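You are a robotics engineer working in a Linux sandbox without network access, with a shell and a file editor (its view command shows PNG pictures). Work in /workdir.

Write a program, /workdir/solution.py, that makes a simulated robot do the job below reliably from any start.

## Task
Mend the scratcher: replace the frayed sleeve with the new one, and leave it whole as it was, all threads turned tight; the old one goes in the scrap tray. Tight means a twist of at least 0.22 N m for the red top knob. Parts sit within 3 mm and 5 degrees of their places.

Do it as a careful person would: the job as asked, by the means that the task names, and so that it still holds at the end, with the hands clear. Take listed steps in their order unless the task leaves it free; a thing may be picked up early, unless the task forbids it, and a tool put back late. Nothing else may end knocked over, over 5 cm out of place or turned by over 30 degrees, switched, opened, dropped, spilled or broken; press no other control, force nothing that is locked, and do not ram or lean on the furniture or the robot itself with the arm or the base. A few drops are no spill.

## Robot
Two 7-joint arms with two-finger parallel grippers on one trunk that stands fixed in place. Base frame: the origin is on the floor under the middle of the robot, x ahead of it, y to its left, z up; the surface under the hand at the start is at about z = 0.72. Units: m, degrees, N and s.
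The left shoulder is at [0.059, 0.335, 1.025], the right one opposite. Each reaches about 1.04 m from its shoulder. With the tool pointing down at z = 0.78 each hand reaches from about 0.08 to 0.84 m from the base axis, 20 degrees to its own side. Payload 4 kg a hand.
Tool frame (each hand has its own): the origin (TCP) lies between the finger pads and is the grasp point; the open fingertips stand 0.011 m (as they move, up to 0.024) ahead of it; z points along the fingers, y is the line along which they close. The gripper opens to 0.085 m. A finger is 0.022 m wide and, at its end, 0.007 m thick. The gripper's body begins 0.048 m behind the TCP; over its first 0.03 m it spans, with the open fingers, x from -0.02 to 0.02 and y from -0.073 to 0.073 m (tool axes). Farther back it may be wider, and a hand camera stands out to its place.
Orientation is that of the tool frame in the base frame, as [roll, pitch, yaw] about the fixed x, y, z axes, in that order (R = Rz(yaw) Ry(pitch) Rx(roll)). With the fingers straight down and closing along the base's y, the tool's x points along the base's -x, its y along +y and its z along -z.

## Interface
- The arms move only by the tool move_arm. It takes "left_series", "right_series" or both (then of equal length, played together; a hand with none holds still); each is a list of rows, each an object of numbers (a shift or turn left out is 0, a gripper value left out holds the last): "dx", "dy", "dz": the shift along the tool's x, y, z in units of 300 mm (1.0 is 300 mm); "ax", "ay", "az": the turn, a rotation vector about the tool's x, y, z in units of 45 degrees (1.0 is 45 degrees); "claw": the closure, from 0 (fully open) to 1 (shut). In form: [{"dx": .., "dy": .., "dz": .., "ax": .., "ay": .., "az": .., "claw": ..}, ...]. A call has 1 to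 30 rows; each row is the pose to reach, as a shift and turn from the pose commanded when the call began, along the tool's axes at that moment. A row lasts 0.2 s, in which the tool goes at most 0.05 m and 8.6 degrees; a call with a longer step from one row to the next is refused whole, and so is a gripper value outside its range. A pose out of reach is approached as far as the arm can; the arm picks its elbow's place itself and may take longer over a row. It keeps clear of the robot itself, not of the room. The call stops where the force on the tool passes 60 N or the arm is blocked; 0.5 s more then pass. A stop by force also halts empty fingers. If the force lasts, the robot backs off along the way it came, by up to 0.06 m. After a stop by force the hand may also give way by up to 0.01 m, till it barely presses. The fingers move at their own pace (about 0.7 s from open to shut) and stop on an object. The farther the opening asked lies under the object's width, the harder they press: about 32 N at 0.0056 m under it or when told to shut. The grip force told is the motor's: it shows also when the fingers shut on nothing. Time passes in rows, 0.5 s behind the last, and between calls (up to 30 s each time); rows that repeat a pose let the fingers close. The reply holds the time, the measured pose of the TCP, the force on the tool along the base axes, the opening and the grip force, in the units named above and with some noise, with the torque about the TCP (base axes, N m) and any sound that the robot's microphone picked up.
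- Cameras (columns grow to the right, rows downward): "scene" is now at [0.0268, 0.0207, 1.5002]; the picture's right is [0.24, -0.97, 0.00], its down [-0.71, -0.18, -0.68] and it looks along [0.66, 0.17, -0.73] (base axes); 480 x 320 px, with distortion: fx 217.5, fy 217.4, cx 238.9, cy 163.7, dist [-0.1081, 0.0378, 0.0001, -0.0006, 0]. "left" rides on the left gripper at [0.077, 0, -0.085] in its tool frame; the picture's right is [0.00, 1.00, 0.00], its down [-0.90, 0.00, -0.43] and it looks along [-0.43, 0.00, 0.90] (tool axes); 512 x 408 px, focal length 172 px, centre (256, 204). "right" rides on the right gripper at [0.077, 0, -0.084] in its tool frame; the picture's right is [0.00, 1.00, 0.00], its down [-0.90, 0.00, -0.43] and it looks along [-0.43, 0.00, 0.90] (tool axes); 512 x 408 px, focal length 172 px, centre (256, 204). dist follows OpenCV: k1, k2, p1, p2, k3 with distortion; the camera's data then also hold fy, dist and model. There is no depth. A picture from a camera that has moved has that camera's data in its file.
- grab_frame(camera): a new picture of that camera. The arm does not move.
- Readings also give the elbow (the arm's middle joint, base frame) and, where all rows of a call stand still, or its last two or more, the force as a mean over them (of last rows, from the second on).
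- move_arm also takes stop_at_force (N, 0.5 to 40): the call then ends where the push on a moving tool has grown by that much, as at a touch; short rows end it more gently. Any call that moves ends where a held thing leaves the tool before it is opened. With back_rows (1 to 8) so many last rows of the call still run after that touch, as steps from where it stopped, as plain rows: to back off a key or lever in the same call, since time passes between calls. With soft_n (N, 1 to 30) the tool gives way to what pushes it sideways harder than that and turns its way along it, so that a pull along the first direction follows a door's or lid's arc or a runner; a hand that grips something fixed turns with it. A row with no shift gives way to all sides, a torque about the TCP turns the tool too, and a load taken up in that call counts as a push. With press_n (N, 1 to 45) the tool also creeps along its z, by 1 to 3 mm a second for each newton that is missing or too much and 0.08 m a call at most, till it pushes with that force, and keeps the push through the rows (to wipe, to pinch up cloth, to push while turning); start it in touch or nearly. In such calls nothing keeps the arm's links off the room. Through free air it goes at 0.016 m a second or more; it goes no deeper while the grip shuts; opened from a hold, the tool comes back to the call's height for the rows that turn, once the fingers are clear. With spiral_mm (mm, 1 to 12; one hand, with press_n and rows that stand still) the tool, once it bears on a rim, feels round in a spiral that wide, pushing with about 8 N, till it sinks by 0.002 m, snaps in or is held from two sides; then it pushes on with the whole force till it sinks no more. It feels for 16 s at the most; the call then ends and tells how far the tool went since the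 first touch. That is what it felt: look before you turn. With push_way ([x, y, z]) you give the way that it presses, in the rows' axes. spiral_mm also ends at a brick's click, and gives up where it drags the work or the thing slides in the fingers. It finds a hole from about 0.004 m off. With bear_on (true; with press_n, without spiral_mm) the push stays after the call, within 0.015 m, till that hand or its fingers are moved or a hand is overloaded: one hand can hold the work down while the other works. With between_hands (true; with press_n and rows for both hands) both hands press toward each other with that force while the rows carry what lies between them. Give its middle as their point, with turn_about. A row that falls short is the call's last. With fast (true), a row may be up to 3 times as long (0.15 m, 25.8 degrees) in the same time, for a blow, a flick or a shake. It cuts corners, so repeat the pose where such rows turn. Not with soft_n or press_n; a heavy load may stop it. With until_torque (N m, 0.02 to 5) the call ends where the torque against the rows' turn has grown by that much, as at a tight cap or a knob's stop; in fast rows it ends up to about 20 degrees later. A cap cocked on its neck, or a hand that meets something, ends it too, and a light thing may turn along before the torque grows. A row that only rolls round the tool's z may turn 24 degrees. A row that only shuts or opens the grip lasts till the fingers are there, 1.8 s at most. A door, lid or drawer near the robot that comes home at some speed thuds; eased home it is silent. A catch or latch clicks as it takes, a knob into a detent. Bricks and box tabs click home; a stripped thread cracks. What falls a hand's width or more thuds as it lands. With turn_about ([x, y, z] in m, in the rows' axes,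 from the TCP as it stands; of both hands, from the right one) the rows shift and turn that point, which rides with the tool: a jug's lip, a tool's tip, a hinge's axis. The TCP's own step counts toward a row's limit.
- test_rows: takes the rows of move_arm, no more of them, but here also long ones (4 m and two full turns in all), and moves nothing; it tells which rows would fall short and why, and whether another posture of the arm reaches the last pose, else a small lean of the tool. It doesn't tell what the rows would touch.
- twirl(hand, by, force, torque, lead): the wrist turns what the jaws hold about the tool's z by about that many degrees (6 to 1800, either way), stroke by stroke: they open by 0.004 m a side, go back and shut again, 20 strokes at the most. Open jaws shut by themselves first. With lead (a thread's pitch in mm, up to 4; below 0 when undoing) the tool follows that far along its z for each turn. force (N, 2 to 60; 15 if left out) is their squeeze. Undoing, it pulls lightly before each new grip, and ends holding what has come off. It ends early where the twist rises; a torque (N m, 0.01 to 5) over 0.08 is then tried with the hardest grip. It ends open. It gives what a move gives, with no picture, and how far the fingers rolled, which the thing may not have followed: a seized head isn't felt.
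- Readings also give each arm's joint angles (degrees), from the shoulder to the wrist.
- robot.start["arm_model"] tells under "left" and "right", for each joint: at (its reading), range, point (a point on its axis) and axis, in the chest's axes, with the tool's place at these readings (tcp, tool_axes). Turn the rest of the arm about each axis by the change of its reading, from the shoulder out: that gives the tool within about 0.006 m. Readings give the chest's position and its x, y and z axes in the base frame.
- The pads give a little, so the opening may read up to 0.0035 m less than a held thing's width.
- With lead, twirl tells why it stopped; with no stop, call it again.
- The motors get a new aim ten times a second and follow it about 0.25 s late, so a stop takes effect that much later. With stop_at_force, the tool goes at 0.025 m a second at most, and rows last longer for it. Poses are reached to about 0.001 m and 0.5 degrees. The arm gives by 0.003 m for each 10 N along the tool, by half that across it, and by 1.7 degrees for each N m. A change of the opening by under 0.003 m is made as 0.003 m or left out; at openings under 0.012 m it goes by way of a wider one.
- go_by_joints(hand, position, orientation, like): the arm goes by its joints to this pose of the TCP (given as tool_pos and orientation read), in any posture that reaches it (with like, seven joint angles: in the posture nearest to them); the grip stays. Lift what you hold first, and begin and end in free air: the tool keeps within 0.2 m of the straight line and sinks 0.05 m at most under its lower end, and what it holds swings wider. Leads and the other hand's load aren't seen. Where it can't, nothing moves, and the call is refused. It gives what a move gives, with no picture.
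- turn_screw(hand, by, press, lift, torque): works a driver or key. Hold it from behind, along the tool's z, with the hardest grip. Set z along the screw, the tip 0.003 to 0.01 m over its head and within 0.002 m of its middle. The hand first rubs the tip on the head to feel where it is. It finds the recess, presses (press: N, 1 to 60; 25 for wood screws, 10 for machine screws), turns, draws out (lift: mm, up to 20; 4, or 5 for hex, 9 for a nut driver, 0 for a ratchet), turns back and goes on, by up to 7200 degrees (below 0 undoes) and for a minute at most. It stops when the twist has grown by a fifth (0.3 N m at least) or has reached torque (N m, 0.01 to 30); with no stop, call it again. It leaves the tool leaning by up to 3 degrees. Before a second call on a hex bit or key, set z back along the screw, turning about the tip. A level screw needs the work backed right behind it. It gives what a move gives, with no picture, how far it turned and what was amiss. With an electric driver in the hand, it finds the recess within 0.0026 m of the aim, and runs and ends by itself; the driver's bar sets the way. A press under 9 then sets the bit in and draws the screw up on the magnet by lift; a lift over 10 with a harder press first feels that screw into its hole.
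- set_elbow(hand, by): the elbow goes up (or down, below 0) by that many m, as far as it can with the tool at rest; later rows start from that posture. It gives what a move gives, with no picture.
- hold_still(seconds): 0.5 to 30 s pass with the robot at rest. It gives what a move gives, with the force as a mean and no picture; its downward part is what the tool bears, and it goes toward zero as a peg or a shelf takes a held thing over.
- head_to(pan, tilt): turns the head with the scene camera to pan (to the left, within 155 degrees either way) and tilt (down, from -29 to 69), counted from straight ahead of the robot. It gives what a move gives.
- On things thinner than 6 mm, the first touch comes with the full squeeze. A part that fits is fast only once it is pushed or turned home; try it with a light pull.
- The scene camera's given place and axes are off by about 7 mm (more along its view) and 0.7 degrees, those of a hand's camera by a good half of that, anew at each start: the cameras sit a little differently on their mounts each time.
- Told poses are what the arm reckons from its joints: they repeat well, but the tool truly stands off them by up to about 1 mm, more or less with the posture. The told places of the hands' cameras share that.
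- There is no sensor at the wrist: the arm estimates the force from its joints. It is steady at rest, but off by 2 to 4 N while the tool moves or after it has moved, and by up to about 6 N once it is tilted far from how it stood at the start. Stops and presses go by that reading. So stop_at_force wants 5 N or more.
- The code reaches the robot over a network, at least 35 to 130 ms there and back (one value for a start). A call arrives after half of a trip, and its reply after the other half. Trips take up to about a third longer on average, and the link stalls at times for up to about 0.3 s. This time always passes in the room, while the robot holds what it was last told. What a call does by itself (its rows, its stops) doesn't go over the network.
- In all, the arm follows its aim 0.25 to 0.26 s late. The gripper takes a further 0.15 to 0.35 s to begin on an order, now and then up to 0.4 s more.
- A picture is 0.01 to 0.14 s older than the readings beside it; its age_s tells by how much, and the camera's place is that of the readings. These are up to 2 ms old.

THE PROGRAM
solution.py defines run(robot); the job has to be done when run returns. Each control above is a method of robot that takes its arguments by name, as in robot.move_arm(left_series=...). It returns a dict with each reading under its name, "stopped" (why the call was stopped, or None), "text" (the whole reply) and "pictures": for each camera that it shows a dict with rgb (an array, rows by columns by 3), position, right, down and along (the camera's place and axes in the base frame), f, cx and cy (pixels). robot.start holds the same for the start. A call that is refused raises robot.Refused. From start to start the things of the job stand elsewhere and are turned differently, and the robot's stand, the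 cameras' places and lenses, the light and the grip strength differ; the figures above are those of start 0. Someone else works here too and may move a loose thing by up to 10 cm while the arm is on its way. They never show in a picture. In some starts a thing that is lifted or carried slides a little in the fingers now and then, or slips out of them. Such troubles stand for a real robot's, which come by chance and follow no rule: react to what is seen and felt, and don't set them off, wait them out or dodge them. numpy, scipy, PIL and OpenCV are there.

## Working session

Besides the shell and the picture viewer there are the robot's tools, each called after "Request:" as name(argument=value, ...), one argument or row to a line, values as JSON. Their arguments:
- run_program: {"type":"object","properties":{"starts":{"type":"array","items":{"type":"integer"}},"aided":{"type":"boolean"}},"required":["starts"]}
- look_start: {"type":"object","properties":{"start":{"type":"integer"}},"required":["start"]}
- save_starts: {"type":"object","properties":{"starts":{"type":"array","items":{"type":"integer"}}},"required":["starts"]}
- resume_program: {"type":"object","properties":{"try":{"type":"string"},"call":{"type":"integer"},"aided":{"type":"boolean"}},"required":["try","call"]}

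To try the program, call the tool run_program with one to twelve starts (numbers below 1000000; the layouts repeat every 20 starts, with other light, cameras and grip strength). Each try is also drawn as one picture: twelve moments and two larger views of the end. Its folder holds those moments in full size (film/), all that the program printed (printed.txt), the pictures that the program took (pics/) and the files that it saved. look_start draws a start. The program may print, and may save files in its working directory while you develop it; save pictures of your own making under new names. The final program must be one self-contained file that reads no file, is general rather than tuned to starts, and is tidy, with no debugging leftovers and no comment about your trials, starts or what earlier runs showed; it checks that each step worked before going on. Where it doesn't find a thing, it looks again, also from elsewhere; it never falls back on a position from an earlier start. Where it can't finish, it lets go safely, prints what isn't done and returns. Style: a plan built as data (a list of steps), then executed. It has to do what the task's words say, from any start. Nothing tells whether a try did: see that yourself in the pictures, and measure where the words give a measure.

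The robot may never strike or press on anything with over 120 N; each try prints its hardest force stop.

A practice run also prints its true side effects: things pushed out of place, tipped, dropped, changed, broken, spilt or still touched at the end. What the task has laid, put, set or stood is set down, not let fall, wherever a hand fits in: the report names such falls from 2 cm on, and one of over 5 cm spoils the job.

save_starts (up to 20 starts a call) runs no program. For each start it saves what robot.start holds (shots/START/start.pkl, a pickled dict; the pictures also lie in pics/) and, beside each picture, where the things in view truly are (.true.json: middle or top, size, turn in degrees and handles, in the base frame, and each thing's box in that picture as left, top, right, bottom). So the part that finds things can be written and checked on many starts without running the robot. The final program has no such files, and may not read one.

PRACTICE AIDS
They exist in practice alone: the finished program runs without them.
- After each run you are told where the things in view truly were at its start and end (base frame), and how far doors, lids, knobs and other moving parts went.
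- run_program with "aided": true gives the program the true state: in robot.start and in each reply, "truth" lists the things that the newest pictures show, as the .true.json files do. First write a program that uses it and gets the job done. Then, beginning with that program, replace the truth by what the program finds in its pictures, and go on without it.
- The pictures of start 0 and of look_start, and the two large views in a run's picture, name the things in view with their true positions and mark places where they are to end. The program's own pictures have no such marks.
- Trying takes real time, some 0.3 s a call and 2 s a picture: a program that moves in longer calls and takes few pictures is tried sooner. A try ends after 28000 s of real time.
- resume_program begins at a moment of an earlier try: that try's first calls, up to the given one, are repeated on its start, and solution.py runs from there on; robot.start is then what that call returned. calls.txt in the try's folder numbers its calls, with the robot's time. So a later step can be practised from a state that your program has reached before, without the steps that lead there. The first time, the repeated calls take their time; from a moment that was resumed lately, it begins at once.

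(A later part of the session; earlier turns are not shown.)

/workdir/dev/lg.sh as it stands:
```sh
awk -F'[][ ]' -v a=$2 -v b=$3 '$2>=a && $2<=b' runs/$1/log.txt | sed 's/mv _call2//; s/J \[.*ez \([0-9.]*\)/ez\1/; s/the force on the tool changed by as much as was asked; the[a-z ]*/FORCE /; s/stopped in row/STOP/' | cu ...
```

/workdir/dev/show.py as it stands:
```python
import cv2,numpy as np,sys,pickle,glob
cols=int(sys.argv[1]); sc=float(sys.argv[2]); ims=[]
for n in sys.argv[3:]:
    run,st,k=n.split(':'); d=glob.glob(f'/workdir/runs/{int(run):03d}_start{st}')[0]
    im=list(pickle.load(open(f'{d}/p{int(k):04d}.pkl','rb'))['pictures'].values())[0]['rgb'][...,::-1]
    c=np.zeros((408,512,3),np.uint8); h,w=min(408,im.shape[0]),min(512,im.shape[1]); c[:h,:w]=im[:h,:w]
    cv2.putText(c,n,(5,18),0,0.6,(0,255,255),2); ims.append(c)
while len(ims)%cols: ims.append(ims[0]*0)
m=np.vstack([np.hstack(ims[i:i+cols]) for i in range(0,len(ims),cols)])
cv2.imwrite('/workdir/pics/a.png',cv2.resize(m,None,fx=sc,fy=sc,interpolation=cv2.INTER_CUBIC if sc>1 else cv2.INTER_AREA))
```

Request:
run_program(
  starts=[20,22,24,26,32,33,41,43,45,47],
  aided=true,
)

```text
start 20: the program ran to its end; ended at 673 s after 277 calls; force stops 0; side effects: none; picture: runs/026_start20/film.png
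truly, at the start (base frame, m): scratcher base middle [0.654, 0.107, 0.822], turned -96.0 degrees; new sleeve middle [0.711, -0.093, 0.759], turned 14.0 degrees; wooden collar middle [0.654, 0.107, 0.827], turned -96.0 degrees; blue sleeve middle [0.654, 0.107, 0.873], turned -96.0 degrees; red top knob middle [0.654, 0.107, 0.932], turned -96.0 degrees; frayed sleeve middle [0.654, 0.107, 0.781], turned -96.0 degrees; claw scrap top [0.64, 0.46, 0.724], turned -90.0 degrees
truly, at the end (base frame, m): scratcher base middle [0.655, 0.107, 0.822], turned -96.0 degrees; new sleeve middle [0.711, -0.093, 0.759], turned 14.0 degrees; wooden collar middle [0.479, 0.31, 0.727], turned -112.0 degrees; blue sleeve middle [0.48, 0.15, 0.759], turned -158.0 degrees; red top knob middle [0.581, 0.283, 0.74], turned -70.0 degrees; frayed sleeve middle [0.5, 0.431, 0.748], turned -144.0 degrees; claw scrap top [0.64, 0.462, 0.724], turned -89.0 degrees; scrap tray middle [0.64, 0.462, 0.737], turned -89.0 degrees
[97]   DROP blue sleeve z 0.96 -> [0.578, 0.122, 0.781] 0
[150]   DROP frayed sleeve z 0.84 -> [0.702, 0.35, 0.748] 90
[184]   the frayed sleeve is not where it was
[200]   the frayed sleeve is not where it was
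[224]   the frayed sleeve slipped out of the left hand
[273]   the frayed sleeve cannot be got hold of
[277] Not done: put the frayed sleeve in the scrap tray; put on the new sleeve; put the collar back; put the blue sleeve back; screw the knob on tight; take the hands away.

start 22: the program ran to its end; ended at 827 s after 406 calls; force stops 0; side effects: none; picture: runs/026_start22/film.png
truly, at the start (base frame, m): scratcher base middle [0.594, -0.037, 0.822], turned -147.0 degrees; new sleeve middle [0.764, -0.548, 0.759], turned -162.0 degrees; wooden collar middle [0.594, -0.037, 0.827], turned -147.0 degrees; blue sleeve middle [0.594, -0.037, 0.873], turned -147.0 degrees; red top knob middle [0.594, -0.037, 0.932], turned -147.0 degrees; frayed sleeve middle [0.594, -0.037, 0.781], turned -147.0 degrees; claw scrap top [0.69, 0.31, 0.724], turned -90.0 degrees
truly, at the end (base frame, m): scratcher base middle [0.594, -0.037, 0.822], turned -148.0 degrees; new sleeve middle [0.594, -0.038, 0.781], turned -117.0 degrees; wooden collar middle [0.594, -0.038, 0.827], turned -125.0 degrees; blue sleeve middle [0.595, -0.038, 0.873], turned 53.0 degrees; red top knob middle [0.594, -0.037, 0.932], turned -92.0 degrees; frayed sleeve middle [0.682, 0.312, 0.763], turned -116.0 degrees; claw scrap top [0.69, 0.31, 0.724], turned -90.0 degrees; scrap tray middle [0.69, 0.31, 0.737], turned -90.0 degrees
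[86]   DROP red knob z 0.78 -> [0.757, -0.291, 0.74] 0
[123]   DROP blue sleeve z 0.81 -> [0.628, -0.225, 0.748] 90
[156]   DROP wooden collar z 0.77 -> [0.481, -0.157, 0.727] 0
[228]   DROP wooden collar z 0.94 -> [0.467, -0.167, 0.729] 3
[271]   the blue sleeve slipped out of the right hand
[406] The scratcher is mended.

start 24: the program ran to its end; ended at 417 s after 175 calls; force stops 0; side effects: none; picture: runs/026_start24/film.png
truly, at the start (base frame, m): scratcher base middle [0.535, -0.084, 0.822], turned -69.0 degrees; new sleeve middle [0.682, -0.448, 0.759], turned -54.0 degrees; wooden collar middle [0.535, -0.084, 0.827], turned -69.0 degrees; blue sleeve middle [0.535, -0.084, 0.873], turned -69.0 degrees; red top knob middle [0.535, -0.084, 0.932], turned -69.0 degrees; frayed sleeve middle [0.535, -0.084, 0.781], turned -69.0 degrees; claw scrap top [0.64, 0.36, 0.724], turned -90.0 degrees
truly, at the end (base frame, m): scratcher base middle [0.535, -0.084, 0.822], turned -69.0 degrees; new sleeve middle [0.647, -0.404, 0.759], turned -54.0 degrees; wooden collar middle [0.42, -0.167, 0.738], turned -65.0 degrees; blue sleeve middle [0.481, -0.33, 0.759], turned -61.0 degrees; red top knob middle [0.601, -0.269, 0.74], turned -86.0 degrees; frayed sleeve middle [0.535, -0.084, 0.781], turned -69.0 degrees; claw scrap top [0.64, 0.36, 0.724], turned -90.0 degrees; scrap tray middle [0.64, 0.36, 0.737], turned -90.0 degrees
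[102]   DROP blue sleeve z 0.90 -> [0.528, -0.159, 0.781] 0
[135]   DROP wooden collar z 0.80 -> [0.42, -0.167, 0.738] 24
[144]   the wooden collar is not where it was
[153]   the wooden collar is not where it was
[162]   the wooden collar is not where it was
[171]   the wooden collar is not where it was
[175] Not done: take off the collar; put the frayed sleeve in the scrap tray; put on the new sleeve; put the collar back; put the blue sleeve back; screw the knob on tight; take the hands away.

start 26: the program ran to its end; ended at 503 s after 245 calls; force stops 0; side effects: none; picture: runs/026_start26/film.png
truly, at the start (base frame, m): scratcher base middle [0.555, -0.112, 0.822], turned -101.0 degrees; new sleeve middle [0.757, 0.016, 0.759], turned 32.0 degrees; wooden collar middle [0.555, -0.112, 0.827], turned -101.0 degrees; blue sleeve middle [0.555, -0.112, 0.873], turned -101.0 degrees; red top knob middle [0.555, -0.112, 0.932], turned -101.0 degrees; frayed sleeve middle [0.555, -0.112, 0.781], turned -101.0 degrees; claw scrap top [0.69, 0.41, 0.724], turned -90.0 degrees
truly, at the end (base frame, m): scratcher base middle [0.555, -0.112, 0.822], turned -101.0 degrees; new sleeve middle [1.03, 0.081, 0.748], turned -23.0 degrees; wooden collar middle [0.739, -0.291, 0.727], turned -62.0 degrees; blue sleeve middle [0.601, -0.33, 0.759], turned -124.0 degrees; red top knob middle [0.628, -0.458, 0.74], turned -102.0 degrees; frayed sleeve middle [0.68, 0.405, 0.763], turned -28.0 degrees; claw scrap top [0.69, 0.41, 0.724], turned -90.0 degrees; scrap tray middle [0.69, 0.41, 0.737], turned -90.0 degrees
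[91]   DROP red knob z 0.95 -> [0.626, -0.454, 0.742] 4
[133]   DROP wooden collar z 0.80 -> [0.695, -0.244, 0.727] 0
[168]   DROP frayed sleeve z 0.84 -> [0.694, 0.231, 0.748] 90
[194]   the left arm did not get there: stopped in row 7 (left hand): the force on the tool changed by as much as was asked; the commanded pose now lies on the row's line, as far along as the tool got
[234]   DROP new sleeve z 0.97 -> [0.869, 0.15, 0.748] 90
[239]   no hand gets at the new sleeve
[241]   no hand gets at the new sleeve
[242]   no hand gets at the new sleeve
[243]   no hand gets at the new sleeve
[245] Not done: put on the new sleeve; put the collar back; put the blue sleeve back; screw the knob on tight; take the hands away.

start 32: the program ran to its end; ended at 991 s after 500 calls; force stops 0; side effects: none; picture: runs/026_start32/film.png
truly, at the start (base frame, m): scratcher base middle [0.355, -0.129, 0.822], turned -88.0 degrees; new sleeve middle [0.457, -0.381, 0.759], turned 128.0 degrees; wooden collar middle [0.355, -0.129, 0.827], turned -88.0 degrees; blue sleeve middle [0.355, -0.129, 0.873], turned -88.0 degrees; red top knob middle [0.355, -0.129, 0.932], turned -88.0 degrees; frayed sleeve middle [0.355, -0.129, 0.781], turned -88.0 degrees; claw scrap top [0.49, 0.31, 0.724], turned -90.0 degrees
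truly, at the end (base frame, m): scratcher base middle [0.354, -0.125, 0.822], turned -91.0 degrees; new sleeve middle [0.354, -0.126, 0.781], turned -179.0 degrees; wooden collar middle [0.355, -0.125, 0.827], turned -97.0 degrees; blue sleeve middle [0.354, -0.125, 0.873], turned 132.0 degrees; red top knob middle [0.354, -0.125, 0.932], turned 111.0 degrees; frayed sleeve middle [0.484, 0.314, 0.763], turned 48.0 degrees; claw scrap top [0.49, 0.312, 0.724], turned -90.0 degrees; scrap tray middle [0.49, 0.312, 0.737], turned -90.0 degrees; leaflet middle [0.719, 0.232, 0.853], turned -78.0 degrees
[105]   DROP blue sleeve z 0.98 -> [0.412, -0.187, 0.77] 90
[118]   the blue sleeve slipped out of the right hand
[152]   DROP wooden collar z 0.77 -> [0.393, 0.028, 0.727] 0
[175]   DROP frayed sleeve z 0.84 -> [0.426, 0.142, 0.748] 90
[232]   DROP new sleeve z 0.97 -> [0.364, -0.359, 0.777] 161
[304]   DROP blue sleeve z 0.81 -> [0.525, -0.408, 0.748] 90
[368]   the red knob slipped out of the right hand
[500] The scratcher is mended.

start 33: the program ran to its end; ended at 626 s after 282 calls; force stops 0; side effects: none; picture: runs/026_start33/film.png
truly, at the start (base frame, m): scratcher base middle [0.419, -0.061, 0.822], turned -87.0 degrees; new sleeve middle [0.459, -0.343, 0.759], turned -14.0 degrees; wooden collar middle [0.419, -0.061, 0.827], turned -87.0 degrees; blue sleeve middle [0.419, -0.061, 0.873], turned -87.0 degrees; red top knob middle [0.419, -0.061, 0.932], turned -87.0 degrees; frayed sleeve middle [0.419, -0.061, 0.781], turned -87.0 degrees; claw scrap top [0.49, 0.36, 0.724], turned -90.0 degrees; leaflet middle [0.702, 0.293, 0.853], turned -83.0 degrees
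truly, at the end (base frame, m): 
[105]   DROP blue sleeve z 0.81 -> [0.624, 0.034, 0.748] 90
[138]   DROP wooden collar z 0.80 -> [0.42, -0.062, 0.827] 0
[174]   DROP frayed sleeve z 0.83 -> [0.42, -0.062, 0.781] 0
[236]   DROP new sleeve z 0.98 -> [0.459, -0.343, 0.759] 0
[252]   the new sleeve is not where it was
[261]   the new sleeve is not where it was
[270]   the new sleeve is not where it was
[279]   the new sleeve is not where it was
[282] Not done: put on the new sleeve; put the collar back; put the blue sleeve back; screw the knob on tight; take the hands away.

start 41: the program ran to its end; ended at 595 s after 264 calls; force stops 0; side effects: none; picture: runs/026_start41/film.png
truly, at the start (base frame, m): scratcher base middle [0.586, -0.154, 0.822], turned -93.0 degrees; new sleeve middle [0.77, -0.335, 0.759], turned -7.0 degrees; wooden collar middle [0.586, -0.154, 0.827], turned -93.0 degrees; blue sleeve middle [0.586, -0.154, 0.873], turned -93.0 degrees; red top knob middle [0.586, -0.154, 0.932], turned -93.0 degrees; frayed sleeve middle [0.586, -0.154, 0.781], turned -93.0 degrees; claw scrap top [0.59, 0.31, 0.724], turned -90.0 degrees
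truly, at the end (base frame, m): scratcher base middle [0.586, -0.154, 0.822], turned -93.0 degrees; new sleeve middle [0.774, -0.248, 0.748], turned -33.0 degrees; wooden collar middle [0.642, -0.451, 0.727], turned 80.0 degrees; blue sleeve middle [0.503, 0.05, 0.759], turned -91.0 degrees; red top knob middle [0.541, -0.351, 0.74], turned -107.0 degrees; frayed sleeve middle [0.57, 0.309, 0.763], turned 28.0 degrees; scrap tray middle [0.59, 0.31, 0.737], turned -90.0 degrees
[118]   DROP wooden collar z 0.94 -> [0.59, -0.211, 0.749] 180
[153]   DROP frayed sleeve z 0.81 -> [0.592, -0.09, 0.781] 0
[170]   the right arm cannot get the frayed sleeve at [0.64 0.07 0.76]
[217]   DROP new sleeve z 0.81 -> [0.774, -0.248, 0.748] 90
[227]   the new sleeve is not where it was
[238]   the new sleeve is not where it was
[249]   the new sleeve is not where it was
[260]   the new sleeve is not where it was
[264] Not done: put on the new sleeve; put the collar back; put the blue sleeve back; screw the knob on tight; take the hands away.

start 43: the program ran to its end; ended at 662 s after 343 calls; force stops 0; side effects: claw blue on the floor; picture: runs/026_start43/film.png
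truly, at the start (base frame, m): scratcher base middle [0.552, -0.104, 0.822], turned -76.0 degrees; new sleeve middle [0.8, -0.128, 0.759], turned 134.0 degrees; wooden collar middle [0.552, -0.104, 0.827], turned -76.0 degrees; blue sleeve middle [0.552, -0.104, 0.873], turned -76.0 degrees; red top knob middle [0.552, -0.104, 0.932], turned -76.0 degrees; frayed sleeve middle [0.552, -0.104, 0.781], turned -76.0 degrees; claw scrap top [0.64, 0.36, 0.724], turned -90.0 degrees
truly, at the end (base frame, m): scratcher base middle [0.552, -0.104, 0.822], turned -76.0 degrees; new sleeve middle [0.8, -0.128, 0.759], turned 134.0 degrees; wooden collar middle [0.551, -0.104, 0.827], turned -77.0 degrees; blue sleeve middle [0.326, 0.488, 0.028], turned 172.0 degrees; red top knob middle [0.601, -0.311, 0.74], turned -105.0 degrees; frayed sleeve middle [0.551, -0.104, 0.781], turned -76.0 degrees; claw scrap top [0.64, 0.36, 0.724], turned -90.0 degrees; scrap tray middle [0.64, 0.36, 0.737], turned -90.0 degrees
[103]   DROP blue sleeve z 0.87 -> [0.42, 0.109, 0.748] 90
[163]   the blue sleeve is nowhere to be seen
[222]   the blue sleeve is nowhere to be seen
[281]   the blue sleeve is nowhere to be seen
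[340]   the blue sleeve is nowhere to be seen
[343] Not done: take off the blue sleeve; take off the collar; put the frayed sleeve in the scrap tray; put on the new sleeve; put the collar back; put the blue sleeve back; screw the knob on tight; take the hands away.

start 45: the program ran to its end; ended at 750 s after 383 calls; force stops 0; side effects: none; picture: runs/026_start45/film.png
truly, at the start (base frame, m): scratcher base middle [0.647, -0.076, 0.822], turned -145.0 degrees; new sleeve middle [0.52, -0.327, 0.759], turned 1.0 degrees; wooden collar middle [0.647, -0.076, 0.827], turned -145.0 degrees; blue sleeve middle [0.647, -0.076, 0.873], turned -145.0 degrees; red top knob middle [0.647, -0.076, 0.932], turned -145.0 degrees; frayed sleeve middle [0.647, -0.076, 0.781], turned -145.0 degrees; claw scrap top [0.69, 0.41, 0.724], turned -90.0 degrees
truly, at the end (base frame, m): scratcher base middle [0.647, -0.076, 0.822], turned -145.0 degrees; new sleeve middle [0.647, -0.076, 0.781], turned 2.0 degrees; wooden collar middle [0.647, -0.076, 0.827], turned -144.0 degrees; blue sleeve middle [0.647, -0.076, 0.873], turned -159.0 degrees; red top knob middle [0.647, -0.076, 0.932], turned 164.0 degrees; frayed sleeve middle [0.681, 0.407, 0.763], turned -112.0 degrees; claw scrap top [0.69, 0.41, 0.724], turned -90.0 degrees; scrap tray middle [0.69, 0.41, 0.737], turned -90.0 degrees
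[136]   DROP frayed sleeve z 0.97 -> [0.639, -0.033, 0.781] 0
[191]   DROP new sleeve z 0.81 -> [0.567, -0.249, 0.759] 0
[291]   DROP red knob z 0.87 -> [0.41, -0.065, 0.74] 0
[383] The scratcher is mended.

start 47: the program ran to its end; ended at 1259 s after 641 calls; force stops 0; side effects: claw knob on the floor; picture: runs/026_start47/film.png
truly, at the start (base frame, m): scratcher base middle [0.482, 0.044, 0.822], turned -50.0 degrees; new sleeve middle [0.718, -0.238, 0.759], turned 133.0 degrees; wooden collar middle [0.482, 0.044, 0.827], turned -50.0 degrees; blue sleeve middle [0.482, 0.044, 0.873], turned -50.0 degrees; red top knob middle [0.482, 0.044, 0.932], turned -50.0 degrees; frayed sleeve middle [0.482, 0.044, 0.781], turned -50.0 degrees; claw scrap top [0.59, 0.41, 0.724], turned -90.0 degrees
truly, at the end (base frame, m): scratcher base middle [0.481, 0.043, 0.822], turned -50.0 degrees; new sleeve middle [0.481, 0.043, 0.781], turned -152.0 degrees; wooden collar middle [0.481, 0.043, 0.827], turned -57.0 degrees; blue sleeve middle [0.482, 0.044, 0.873], turned -112.0 degrees; frayed sleeve middle [0.578, 0.396, 0.763], turned 81.0 degrees; claw scrap top [0.59, 0.41, 0.724], turned -90.0 degrees; scrap tray middle [0.59, 0.41, 0.737], turned -90.0 degrees
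[86]   move_arm was refused: row 3 steps farther than a row can; nothing moved
[183]   DROP wooden collar z 0.77 -> [0.369, 0.152, 0.727] 0
[205]   DROP frayed sleeve z 0.81 -> [0.535, 0.239, 0.759] 0
[251]   DROP new sleeve z 0.81 -> [0.649, -0.073, 0.748] 90
[264]   the new sleeve is not where it was
[348]   DROP blue sleeve z 0.98 -> [0.549, 0.071, 0.784] 173
[413]   DROP red knob z 0.87 -> [0.096, 0.291, 0.03] 69
[469]   the red knob is nowhere to be seen
[525]   the red knob is nowhere to be seen
[582]   the red knob is nowhere to be seen
[638]   the red knob is nowhere to be seen
[641] Not done: screw the knob on tight; take the hands away.
```

```bash
cd /workdir && sh dev/lg.sh 026_start41 217 238 200; echo; sh dev/lg.sh 026_start41 153 172 200; echo; sh dev/lg.sh 026_start47 82 88 200
```

```text
[217 442s] ##   DROP new sleeve z 0.81 -> [0.774, -0.248, 0.748] 90
[218 449s]  mv _move2 r 16 [0.7088, -0.3743, 0.974] F [-1.2, 1.8, -0.8] Tz -0.32 w 0.0853 0.1 ez1.33  
[219 449s]  see plate head (6.1 -1.2) 
[220 451s]  mv _move2 r 7 [0.6527, -0.3821, 0.9942] F [-1.2, -0.2, -1.1] Tz -0.1 w 0.0853 0.1 ez1.38  
[221 451s]  see find_standing new sleeve NONE
[221 451s]  see find_lying new sleeve (-0.8 0.5 -0.3) 0.31 lean 90/90 h 56
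[221 451s]  see find_standing new sleeve NONE
[221 451s]  see find_lying new sleeve NONE
[222 455s]  mv _move2 r 8 [0.7294, -0.2934, 0.8604] F [-1.2, 1.2, -0.6] Tz -0.05 w 0.0853 0.0 ez1.3  
[223 455s]  see find_standing new sleeve NONE
[223 455s]  see find_lying new sleeve (-2.6 -1.4 -0.1) 0.40 lean 90/90 h 55
[223 455s]  ways new sleeve left 0
[223 455s]  ways new sleeve right 29 cost -0.00 (-8.3 -11.9 5.4) tilt 25 swing -131 room 0.026 lean 90 at [ 0.771 -0.249  0.748] 0.0s
[224 462s]  mv _move2 r 29 [0.7587, -0.2645, 0.9939] F [-0.8, 0.5, -0.9] Tz -0.12 w 0.0853 0.1 ez1.23  
[225 464s]  mv _move2 r 4 [0.7631, -0.261, 0.9742] F [-0.2, 1.5, -1.3] Tz -0.04 w 0.0853 0.1 ez1.27  
[226 471s]  mv _move2 r 18 [0.7632, -0.2616, 0.8021] F [0.4, 1.6, 1.1] Tz 0.09 w 0.0853 0.1 ez1.21  
[227 471s]  see find_lying new sleeve NONE
[227 471s]  see find_lying new sleeve NONE
[227 471s] ##   the new sleeve is not where it was
[228 481s]  mv _move2 r 18 [0.7628, -0.2616, 0.974] F [0.2, 0.5, -2.2] Tz -0.05 w 0.0853 0.2 ez1.28  
[229 481s]  see plate head (6.2 -1.3) 
[230 487s]  mv _move2 r 26 [0.7001, -0.3229, 0.994] F [0.6, -0.2, -1.6] Tz -0.03 w 0.0853 0.1 ez1.36  
[231 488s]  mv _move2 r 4 [0.6921, -0.3316, 0.9945] F [0.8, -0.1, -1.3] Tz 0.16 w 0.0853 0.1 ez1.36  
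[232 488s]  see find_standing new sleeve (-117.8 -180.1 11.0) 0.24 lean 0/90 h 0
[232 488s]  see find_lying new sleeve (-0.2 0.3 -0.3) 0.42 lean 90/90 h 55
[232 488s]  see find_standing new sleeve NONE
[232 488s]  see find_lying new sleeve NONE
[233 491s]  mv _move2 r 7 [0.7292, -0.2935, 0.8596] F [0.2, -0.2, 0.5] Tz -0.08 w 0.0853 0.1 ez1.3  
[234 491s]  see find_standing new sleeve NONE
[234 491s]  see find_lying new sleeve (-1.7 0.6 -0.1) 0.39 lean 90/90 h 60
[234 491s]  ways new sleeve left 0
[234 491s]  ways new sleeve right 29 cost -0.06 (-7.2 -12.6 5.5) tilt 25 swing -126 room 0.027 lean 90 at [ 0.772 -0.247  0.748] 0.0s
[235 499s]  mv _move2 r 29 [0.7628, -0.2633, 0.9934] F [0.8, 1.0, -0.6] Tz -0.04 w 0.0853 0.1 ez1.23  
[236 500s]  mv _move2 r 3 [0.765, -0.2597, 0.9741] F [-1.6, 1.6, -1.5] Tz -0.07 w 0.0853 0.0 ez1.26  
[237 507s]  mv _move2 r 18 [0.765, -0.2599, 0.8033] F [-0.3, 1.2, -1.0] Tz 0.01 w 0.0853 0.0 ez1.21  
[238 507s]  see find_lying new sleeve NONE
[238 507s]  see find_lying new sleeve NONE
[238 507s] ##   the new sleeve is not where it was

[153 324s] ##   DROP frayed sleeve z 0.81 -> [0.592, -0.09, 0.781] 0
[154 331s]  mv _move2 l 16 [0.5872, -0.0828, 0.9749] F [-2.8, -3.2, 3.6] Tz 0.39 w 0.0853 0.1 ez1.31  
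[155 331s]  see plate head (6.5 -1.5) 
[156 335s]  mv _move2 l 16 [0.4502, 0.4202, 1.0803] F [0.1, -2.1, 3.0] Tz 0.01 w 0.0853 0.1 ez1.44  
[158 340s]  mv _move2 r 9 [0.549, -0.189, 0.9944] F [0.3, 0.4, -0.7] Tz -0.04 w 0.0853 0.1 ez1.41  
[159 340s]  see find_standing frayed sleeve NONE
[159 340s]  see find_lying frayed sleeve NONE
[159 340s]  see find_standing frayed sleeve (-1.9 -0.7 -0.0) 0.66 lean 0/0 h 0
[159 340s]  see find_lying frayed sleeve NONE
[160 344s]  mv _move2 r 4 [0.569, -0.1509, 0.98] F [-0.9, 0.1, -0.1] Tz 0.01 w 0.0853 0.1 ez1.4  
[161 344s]  see find_standing frayed sleeve NONE
[161 344s]  see find_lying frayed sleeve NONE
[161 344s]  see find_standing frayed sleeve (-1.7 -1.3 0.0) 0.71 lean 0/0 h 0
[161 344s]  see find_lying frayed sleeve NONE
[162 344s]  ways frayed sleeve left 40 cost -0.17 (0.0 0.0 15.0) tilt 35 swing 36 room 0.017 lean 0 at [ 0.59  -0.091  0.781] 0.0s
[162 344s]  ways frayed sleeve right 65 cost -0.20 (0.0 0.0 15.0) tilt 15 swing 35 room 0.033 lean 0 at [ 0.59  -0.091  0.781] 0.1s
[163 347s]  mv _move2 r 9 [0.5897, -0.091, 0.9742] F [0.3, -0.1, -0.4] Tz 0.02 w 0.0853 0.1 ez1.28  
[164 353s]  mv _move2 r 13 [0.5896, -0.0917, 0.8458] F [-0.5, -1.3, -0.7] Tz -0.09 w 0.0853 0.0 ez1.25  
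[165 353s]  see find_standing frayed sleeve (-1.7 -1.0 -0.2) 0.64 lean 0/0 h 0
[166 354s]  mv grip r 1 [0.5896, -0.0917, 0.8457] F [-0.5, -1.3, -0.6] Tz -0.11 w 0.0721 0.0 ez1.25  
[167 357s]  mv right_up r 6 [0.5896, -0.0912, 0.7958] F [-0.2, -0.7, 0.4] Tz -0.06 w 0.0721 0.1 ez1.23  
[168 359s]  mv grip r 1 [0.5901, -0.0913, 0.7958] F [-0.6, -0.2, -0.2] Tz -0.12 w 0.0543 24.2 ez1.23  
[168 359s]  spot frayed sleeve right [0.64 0.07 0.76] 0.0s
[169 364s]  mv _move2 r 25 [0.6406, 0.0704, 0.8205] F [-1.8, -0.8, -1.7] Tz -0.03 w 0.0543 25.1 ez1.22   load err (0.3 -0.5 -0.5) tilt 0 est 0.3
[170 364s]  see load frayed sleeve True change (-0.6 -0.3 -0.5) err (-0.3 -0.7 -1.1) lean 2.3 true 0
[170 364s] ##   the right arm cannot get the frayed sleeve at [0.64 0.07 0.76]
[170 364s]  spot frayed sleeve right [0.62 0.05 0.76] 0.0s
[171 366s]  mv _move2 r 3 [0.6209, 0.0488, 0.8221] F [0.2, -0.6, -1.4] Tz -0.09 w 0.0543 24.4 ez1.22   load err (-0.4 -0.7 -0.4) tilt 2 est 0.5
[172 366s]  see load frayed sleeve True change (0.1 0.2 -0.0) err (-0.3 -0.6 -1.5) lean 0.5 true 2

[82 205s]  mv revolve l 9 [0.4831, 0.0442, 0.9439] F [0.2, 0.2, -2.1] Tz 0.1 w 0.0641 0.1 ez1.28  
[83 208s]  mv grip l 1 [0.4818, 0.0439, 0.9431] F [0.5, -0.5, -1.8] Tz 0.12 w 0.0468 39.0 ez1.28  
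[84 209s]  mv unscrew l 6 [0.4826, 0.044, 0.9591] F [0.3, 1.2, -1.4] Tz -0.11 w 0.0468 39.1 ez1.29   load err (0.6 -0.5 0.5) tilt 0 est 0.0
[84 209s]  spot red knob left [0.6  0.21 0.74] 0.0s
[85 212s]  mv _move2 l 12 [0.5475, 0.1365, 0.8198] F [-0.1, 0.7, 0.1] Tz 0.2 w 0.0468 38.9 ez1.23   load err (0.6 -1.0 0.2) tilt 0 est 0.1
[86 212s] ##   move_arm was refused: row 3 steps farther than a row can; nothing moved
[87 214s]  mv grip l 1 [0.5472, 0.1362, 0.8197] F [-0.1, 1.1, 0.8] Tz 0.17 w 0.0852 0.0 ez1.23  
[88 221s]  mv _move2 l 16 [0.5467, 0.1357, 0.9741] F [1.0, -1.5, -0.1] Tz -0.03 w 0.0852 0.1 ez1.29  
```

```bash
cd /workdir && sh dev/lg.sh 026_start24 135 146 200; echo; sh dev/lg.sh 026_start33 236 254 200; echo; sh dev/lg.sh 026_start20 150 275 170 | grep -v " mv "
```

```text
[135 296s] ##   DROP wooden collar z 0.80 -> [0.42, -0.167, 0.738] 24
[136 303s]  mv _move2 r 16 [0.4128, -0.1834, 0.9741] F [-1.0, -2.1, -0.7] Tz -0.02 w 0.0852 0.0 ez1.41  
[137 303s]  see plate head (-7.4 8.6) 
[138 306s]  mv _move2 r 9 [0.4276, -0.2761, 0.9943] F [-0.3, 1.7, -0.1] Tz 0.1 w 0.0852 0.0 ez1.43  
[139 306s]  see find_standing wooden collar (-3.0 1.1 -11.0) 0.69 lean 0/24 h 0
[139 306s]  see find_standing wooden collar NONE
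[140 308s]  mv _move2 r 7 [0.4122, -0.2295, 0.8597] F [-0.9, 1.4, 1.8] Tz 0.13 w 0.0852 0.1 ez1.4  
[141 308s]  see find_standing wooden collar (-0.9 -0.3 -11.0) 0.56 lean 0/24 h 0
[141 308s]  see find_standing wooden collar NONE
[141 308s]  ways wooden collar left 279 cost 0.00 (0.7 0.2 15.4) tilt 5 swing 111 room 0.010 lean 0 at [ 0.419 -0.167  0.727] 0.2s
[141 308s]  ways wooden collar right 291 cost -0.09 (0.7 0.2 15.4) tilt 5 swing -10 room 0.010 lean 0 at [ 0.419 -0.167  0.727] 0.2s
[142 313s]  mv _move2 r 18 [0.4199, -0.1665, 0.9735] F [-1.6, 1.8, 0.3] Tz 0.23 w 0.0852 0.0 ez1.42  
[143 320s]  mv _move2 r 19 [0.4199, -0.1672, 0.7925] F [-1.0, 1.8, 0.5] Tz 0.16 w 0.0852 0.1 ez1.36  
[144 320s]  see find_standing wooden collar NONE
[144 320s]  see find_standing wooden collar NONE
[144 320s] ##   the wooden collar is not where it was
[145 329s]  mv _move2 r 19 [0.4199, -0.1669, 0.9745] F [-1.4, 1.3, -1.0] Tz -0.12 w 0.0852 0.1 ez1.42  
[146 329s]  see plate head (-12.2 6.3) 

[236 504s] ##   DROP new sleeve z 0.98 -> [0.459, -0.343, 0.759] 0
[237 504s]  see plate head (4.9 -6.9) 
[238 506s]  mv _move2 r 9 [0.4217, -0.2923, 0.9936] F [0.4, 0.9, 0.2] Tz 0.08 w 0.0851 0.1 ez1.44  
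[239 506s]  see find_standing new sleeve NONE
[239 506s]  see find_lying new sleeve NONE
[239 506s]  see find_standing new sleeve NONE
[239 506s]  see find_lying new sleeve NONE
[240 509s]  mv _move2 r 7 [0.3588, -0.4467, 0.9942] F [1.4, 0.8, 1.0] Tz 0.1 w 0.0851 0.1 ez1.44  
[241 509s]  see find_standing new sleeve (99.1 -50.6 0.0) 0.23 lean 0/0 h 0
[241 509s]  see find_lying new sleeve NONE
[241 509s]  see find_standing new sleeve NONE
[241 509s]  see find_lying new sleeve NONE
[242 511s]  mv _move2 r 9 [0.5154, -0.4412, 0.8607] F [0.6, 1.3, 1.6] Tz 0.19 w 0.0851 0.0 ez1.38  
[243 511s]  see find_standing new sleeve NONE
[243 511s]  see find_lying new sleeve NONE
[243 511s]  see find_standing new sleeve NONE
[243 511s]  see find_lying new sleeve NONE
[243 511s]  see find_standing new sleeve NONE
[243 511s]  see find_lying new sleeve NONE
[244 515s]  mv _move2 r 14 [0.4392, -0.1117, 0.9941] F [0.3, 0.8, 0.4] Tz -0.05 w 0.0851 0.2 ez1.42  
[245 515s]  see find_standing new sleeve NONE
[245 515s]  see find_lying new sleeve NONE
[245 515s]  see find_standing new sleeve NONE
[245 515s]  see find_lying new sleeve NONE
[246 519s]  mv _move2 r 11 [0.5965, -0.4279, 0.9939] F [-0.6, 1.7, 1.3] Tz -0.07 w 0.0851 0.1 ez1.4  
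[247 519s]  see find_standing new sleeve NONE
[247 519s]  see find_lying new sleeve (247.4 -138.9 -11.1) 0.39 lean 89/0 h 18
[247 519s]  see find_standing new sleeve NONE
[247 519s]  see find_lying new sleeve NONE
[248 522s]  mv _move2 r 8 [0.6506, -0.5129, 0.86] F [0.2, 0.4, 2.0] Tz 0.1 w 0.0851 0.0 ez1.33  
[249 522s]  see find_standing new sleeve NONE
[249 522s]  see find_lying new sleeve (249.1 -140.5 -10.9) 0.37 lean 90/0 h 17
[249 522s]  ways new sleeve left 0
[249 522s]  ways new sleeve right 26 cost -0.15 (-16.6 -5.0 2.9) tilt 62 swing 30 room 0.033 lean 90 at [ 0.708 -0.484  0.748] 0.0s
[250 526s]  mv _move2 r 12 [0.6913, -0.4885, 0.9734] F [1.3, -0.9, 0.9] Tz 0.55 w 0.0851 0.1 ez1.35  
[251 534s]  mv _move2 r 18 [0.6913, -0.4887, 0.8007] F [2.4, 0.0, 1.3] Tz 0.29 w 0.0851 0.1 ez1.25  
[252 534s]  see find_lying new sleeve NONE
[252 534s]  see find_lying new sleeve NONE
[252 534s] ##   the new sleeve is not where it was
[253 543s]  mv _move2 r 18 [0.691, -0.4884, 0.974] F [1.2, -1.0, -0.2] Tz 0.3 w 0.0851 0.2 ez1.37  
[254 543s]  see plate head (5.3 -6.9) 

[150 330s] ##   DROP frayed sleeve z 0.84 -> [0.702, 0.35, 0.748] 90
[152 335s]  see plate head (-11.4 -0.4) 
[154 337s]  see find_standing frayed sleeve NONE
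[154 337s]  see find_lying frayed sleeve NONE
[154 337s]  see find_standing frayed sleeve NONE
[154 337s]  see find_lying frayed sleeve NONE
[156 341s]  see find_standing frayed sleeve NONE
[156 341s]  see find_lying frayed sleeve NONE
[156 341s]  see find_standing frayed sleeve NONE
[156 341s]  see find_lying frayed sleeve NONE
[158 345s]  see find_standing frayed sleeve NONE
[158 345s]  see find_lying frayed sleeve NONE
[158 345s]  see find_standing frayed sleeve NONE
[158 345s]  see find_lying frayed sleeve NONE
[160 350s]  see find_standing frayed sleeve NONE
[160 350s]  see find_lying frayed sleeve NONE
[160 350s]  see find_standing frayed sleeve NONE
[160 350s]  see find_lying frayed sleeve NONE
[162 355s]  see find_standing frayed sleeve NONE
[162 355s]  see find_lying frayed sleeve NONE
[162 355s]  see find_standing frayed sleeve NONE
[162 355s]  see find_lying frayed sleeve NONE
[166 368s]  see find_standing frayed sleeve NONE
[166 368s]  see find_lying frayed sleeve (-334.5 -736.2 0.1) 0.35 lean 90/90 h 107
[168 373s]  see find_standing frayed sleeve NONE
[168 373s]  see find_lying frayed sleeve NONE
[168 373s]  see find_standing frayed sleeve NONE
[168 373s]  see find_lying frayed sleeve NONE
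[170 376s]  see find_standing frayed sleeve NONE
[170 376s]  see find_lying frayed sleeve NONE
[173 383s]  see plate hand (0.3 0.6) 
[173 383s]  see find_standing frayed sleeve NONE
[173 383s]  see find_standing frayed sleeve NONE
[175 386s]  see find_standing frayed sleeve NONE
[175 386s]  see find_lying frayed sleeve (-1.2 1.6 0.4) 0.33 lean 90/90 h 0
[175 386s]  see find_standing frayed sleeve NONE
[175 386s]  see find_lying frayed sleeve NONE
[177 390s]  see find_standing frayed sleeve NONE
[177 390s]  see find_lying frayed sleeve (0.4 1.5 -0.2) 0.37 lean 90/90 h -1
[178 390s]  ways frayed sleeve left 21 cost 1.21 (20.0 -0.3 11.4) tilt 35 swing 3 room 0.010 lean 90 at [0.702 0.358 0.748] 0.0s
[178 390s]  ways frayed sleeve right 0
[181 402s]  see find_lying frayed sleeve (22.0 1.3 -0.2) 0.36 lean 90/90 h 174
[181 402s]  ways frayed sleeve left 19 cost 1.08 (4.0 -0.4 11.5) tilt 35 swing 7 room 0.010 lean 90 at [0.724 0.357 0.748] 0.0s
[181 402s]  ways frayed sleeve right 0
[184 411s]  see find_lying frayed sleeve NONE
[184 411s]  see find_lying frayed sleeve NONE
[184 411s] ##   the frayed sleeve is not where it was
[186 420s]  see plate head (-11.2 0.7) 
[188 422s]  see find_standing frayed sleeve NONE
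[188 422s]  see find_lying frayed sleeve (-56.5 322.9 -0.0) 0.36 lean 90/90 h 18
[188 422s]  see find_standing frayed sleeve NONE
[188 422s]  see find_lying frayed sleeve NONE
[190 427s]  see find_standing frayed sleeve NONE
[190 427s]  see find_lying frayed sleeve NONE
[190 427s]  see find_standing frayed sleeve NONE
[190 427s]  see find_lying frayed sleeve NONE
[190 427s]  see find_standing frayed sleeve NONE
[190 427s]  see find_lying frayed sleeve NONE
[192 432s]  see find_standing frayed sleeve NONE
[192 432s]  see find_lying frayed sleeve (-86.6 325.9 0.0) 0.36 lean 90/90 h 18
[192 432s]  see find_standing frayed sleeve NONE
[192 432s]  see find_lying frayed sleeve NONE
[194 437s]  see find_standing frayed sleeve NONE
[194 437s]  see find_lying frayed sleeve NONE
[194 437s]  see find_standing frayed sleeve NONE
[194 437s]  see find_lying frayed sleeve (-12.4 -7.7 -0.0) 0.34 lean 91/90 h 95
[194 437s]  see find_standing frayed sleeve NONE
[194 437s]  see find_lying frayed sleeve NONE
[196 443s]  see find_standing frayed sleeve NONE
[196 443s]  see find_lying frayed sleeve (2.0 -2.3 0.1) 0.37 lean 90/90 h 174
[197 443s]  ways frayed sleeve left 21 cost 1.17 (19.9 -1.9 11.5) tilt 35 swing 7 room 0.010 lean 90 at [0.704 0.354 0.748] 0.0s
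[197 443s]  ways frayed sleeve right 0
[200 454s]  see find_lying frayed sleeve NONE
[200 454s]  see find_lying frayed sleeve NONE
[200 454s] ##   the frayed sleeve is not where it was
[202 463s]  see plate head (-10.8 0.7) 
[204 465s]  see find_standing frayed sleeve NONE
[204 465s]  see find_lying frayed sleeve NONE
[204 465s]  see find_standing frayed sleeve NONE
[204 465s]  see find_lying frayed sleeve NONE
[206 468s]  see find_standing frayed sleeve NONE
[206 468s]  see find_lying frayed sleeve (-88.1 323.5 -0.1) 0.37 lean 90/90 h 18
[206 468s]  see find_standing frayed sleeve NONE
[206 468s]  see find_lying frayed sleeve NONE
[208 473s]  see find_standing frayed sleeve NONE
[208 473s]  see find_lying frayed sleeve NONE
[208 473s]  see find_standing frayed sleeve NONE
[208 473s]  see find_lying frayed sleeve (-13.2 -6.6 0.0) 0.33 lean 90/90 h 95
[208 473s]  see find_standing frayed sleeve NONE
[208 473s]  see find_lying frayed sleeve NONE
[210 479s]  see find_standing frayed sleeve NONE
[210 479s]  see find_lying frayed sleeve (3.3 1.6 -0.1) 0.38 lean 90/90 h -1
[211 479s]  ways frayed sleeve left 21 cost 1.16 (11.5 -0.3 6.0) tilt 5 swing 3 room 0.004 lean 90 at [0.705 0.358 0.748] 0.0s
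[211 479s]  ways frayed sleeve right 0
[214 490s]  see find_lying frayed sleeve (-9.3 15.3 -0.1) 0.30 lean 90/90 h 77
[214 490s]  ways frayed sleeve left 52 cost 0.23 (-7.3 -33.1 12.8) tilt 25 swing 103 room 0.011 lean 90 at [0.693 0.371 0.748] 0.0s
[214 490s]  ways frayed sleeve right 0
[217 503s]  see find_lying frayed sleeve (-1.1 -2.2 -0.3) 0.41 lean 90/90 h 5
[217 503s]  ways frayed sleeve left 21 cost 1.19 (26.7 2.4 14.2) tilt 5 swing -3 room 0.011 lean 90 at [0.701 0.354 0.748] 0.0s
[217 503s]  ways frayed sleeve right 0
[220 516s]  see find_lying frayed sleeve (0.9 2.1 -0.4) 0.33 lean 90/90 h 0
[223 522s]  spot frayed sleeve left [0.5  0.43 0.76] 0.0s
[224 524s] ##   the frayed sleeve slipped out of the left hand
[227 531s]  see plate head (-11.3 0.7) 
[229 534s]  see find_standing frayed sleeve NONE
[229 534s]  see find_lying frayed sleeve (-109.5 340.6 0.0) 0.36 lean 90/90 h 18
[229 534s]  see find_standing frayed sleeve NONE
[229 534s]  see find_lying frayed sleeve NONE
[231 538s]  see find_standing frayed sleeve NONE
[231 538s]  see find_lying frayed sleeve NONE
[231 538s]  see find_standing frayed sleeve NONE
[231 538s]  see find_lying frayed sleeve NONE
[231 538s]  see find_standing frayed sleeve NONE
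[231 538s]  see find_lying frayed sleeve NONE
[233 544s]  see find_standing frayed sleeve (-210.1 -25.4 11.0) 0.22 lean 0/90 h 0
[233 544s]  see find_lying frayed sleeve (-100.9 321.9 0.0) 0.34 lean 90/90 h 18
[233 544s]  see find_standing frayed sleeve NONE
[233 544s]  see find_lying frayed sleeve NONE
[235 548s]  see find_standing frayed sleeve NONE
[235 548s]  see find_lying frayed sleeve NONE
[235 548s]  see find_standing frayed sleeve (-210.1 -25.4 11.0) 0.22 lean 0/90 h 0
[235 548s]  see find_lying frayed sleeve (-28.5 -2.0 -0.0) 0.32 lean 91/90 h 94
[235 548s]  see find_standing frayed sleeve NONE
[235 548s]  see find_lying frayed sleeve NONE
[237 554s]  see find_standing frayed sleeve NONE
[237 554s]  see find_lying frayed sleeve (1.0 0.1 -0.1) 0.36 lean 90/90 h 6
[238 554s]  ways frayed sleeve left 21 cost 0.99 (11.4 1.1 5.9) tilt 5 swing -4 room 0.011 lean 90 at [0.717 0.352 0.748] 0.0s
[238 554s]  ways frayed sleeve right 0
[241 566s]  see find_lying frayed sleeve (-10.9 12.0 -0.3) 0.30 lean 90/90 h 96
[241 566s]  ways frayed sleeve left 66 cost 1.86 (1.6 -15.5 13.5) tilt 15 swing 85 room -0.005 lean 90 at [0.705 0.364 0.748] 0.1s
[241 566s]  ways frayed sleeve right 0
[244 577s]  see find_lying frayed sleeve (1.1 0.1 -0.2) 0.42 lean 90/90 h 6
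[244 577s]  ways frayed sleeve left 21 cost 1.00 (11.4 1.2 6.0) tilt 5 swing -5 room 0.011 lean 90 at [0.717 0.352 0.748] 0.0s
[244 577s]  ways frayed sleeve right 0
[247 588s]  see find_lying frayed sleeve (-11.0 12.4 -0.1) 0.31 lean 90/90 h 96
[247 588s]  ways frayed sleeve left 66 cost 1.85 (1.7 -15.5 13.5) tilt 15 swing 85 room -0.005 lean 90 at [0.705 0.364 0.748] 0.0s
[247 588s]  ways frayed sleeve right 0
[250 599s]  see find_lying frayed sleeve (0.9 0.5 -0.2) 0.41 lean 90/90 h 6
[250 599s]  ways frayed sleeve left 21 cost 0.95 (11.4 1.2 6.0) tilt 5 swing -4 room 0.011 lean 90 at [0.717 0.352 0.748] 0.0s
[250 599s]  ways frayed sleeve right 0
[253 611s]  see find_lying frayed sleeve (-11.1 12.3 -0.1) 0.31 lean 90/90 h 97
[253 611s]  ways frayed sleeve left 66 cost 1.85 (1.8 -15.5 13.5) tilt 15 swing 85 room -0.005 lean 90 at [0.705 0.364 0.748] 0.0s
[253 611s]  ways frayed sleeve right 0
[256 622s]  see find_lying frayed sleeve (1.2 0.1 0.5) 0.40 lean 90/90 h 6
[256 622s]  ways frayed sleeve left 21 cost 0.94 (11.4 1.2 6.0) tilt 5 swing -4 room 0.011 lean 90 at [0.717 0.352 0.749] 0.0s
[256 622s]  ways frayed sleeve right 0
[259 633s]  see find_lying frayed sleeve (12.5 4.1 0.7) 0.30 lean 90/90 h -1
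[259 633s]  ways frayed sleeve left 19 cost 1.08 (4.0 -0.1 11.4) tilt 35 swing 3 room 0.010 lean 90 at [0.728 0.356 0.749] 0.0s
[259 633s]  ways frayed sleeve right 0
[262 642s]  see find_lying frayed sleeve (6.4 4.1 -0.1) 0.38 lean 90/90 h 1
[265 649s]  spot frayed sleeve left [0.5  0.43 0.76] 0.0s
[267 653s]  see load frayed sleeve True change (-3.0 4.3 -3.6) err (-0.0 -0.5 -1.2) lean 89.7 true 86
[273 663s]  see find_standing frayed sleeve NONE
[273 663s]  see find_lying frayed sleeve (0.5 -0.3 -0.2) 0.49 lean 90/90 h 126
[273 663s] ##   the frayed sleeve cannot be got hold of
[275 669s]  see plate head (-10.6 0.1) 
```

```bash
cd /workdir && python3 dev/show.py 3 1.1 26:41:223 26:41:227 26:33:252 26:20:154 26:20:177 26:20:184 26:20:241 26:24:141 26:24:144
```

```text
(no output)
```

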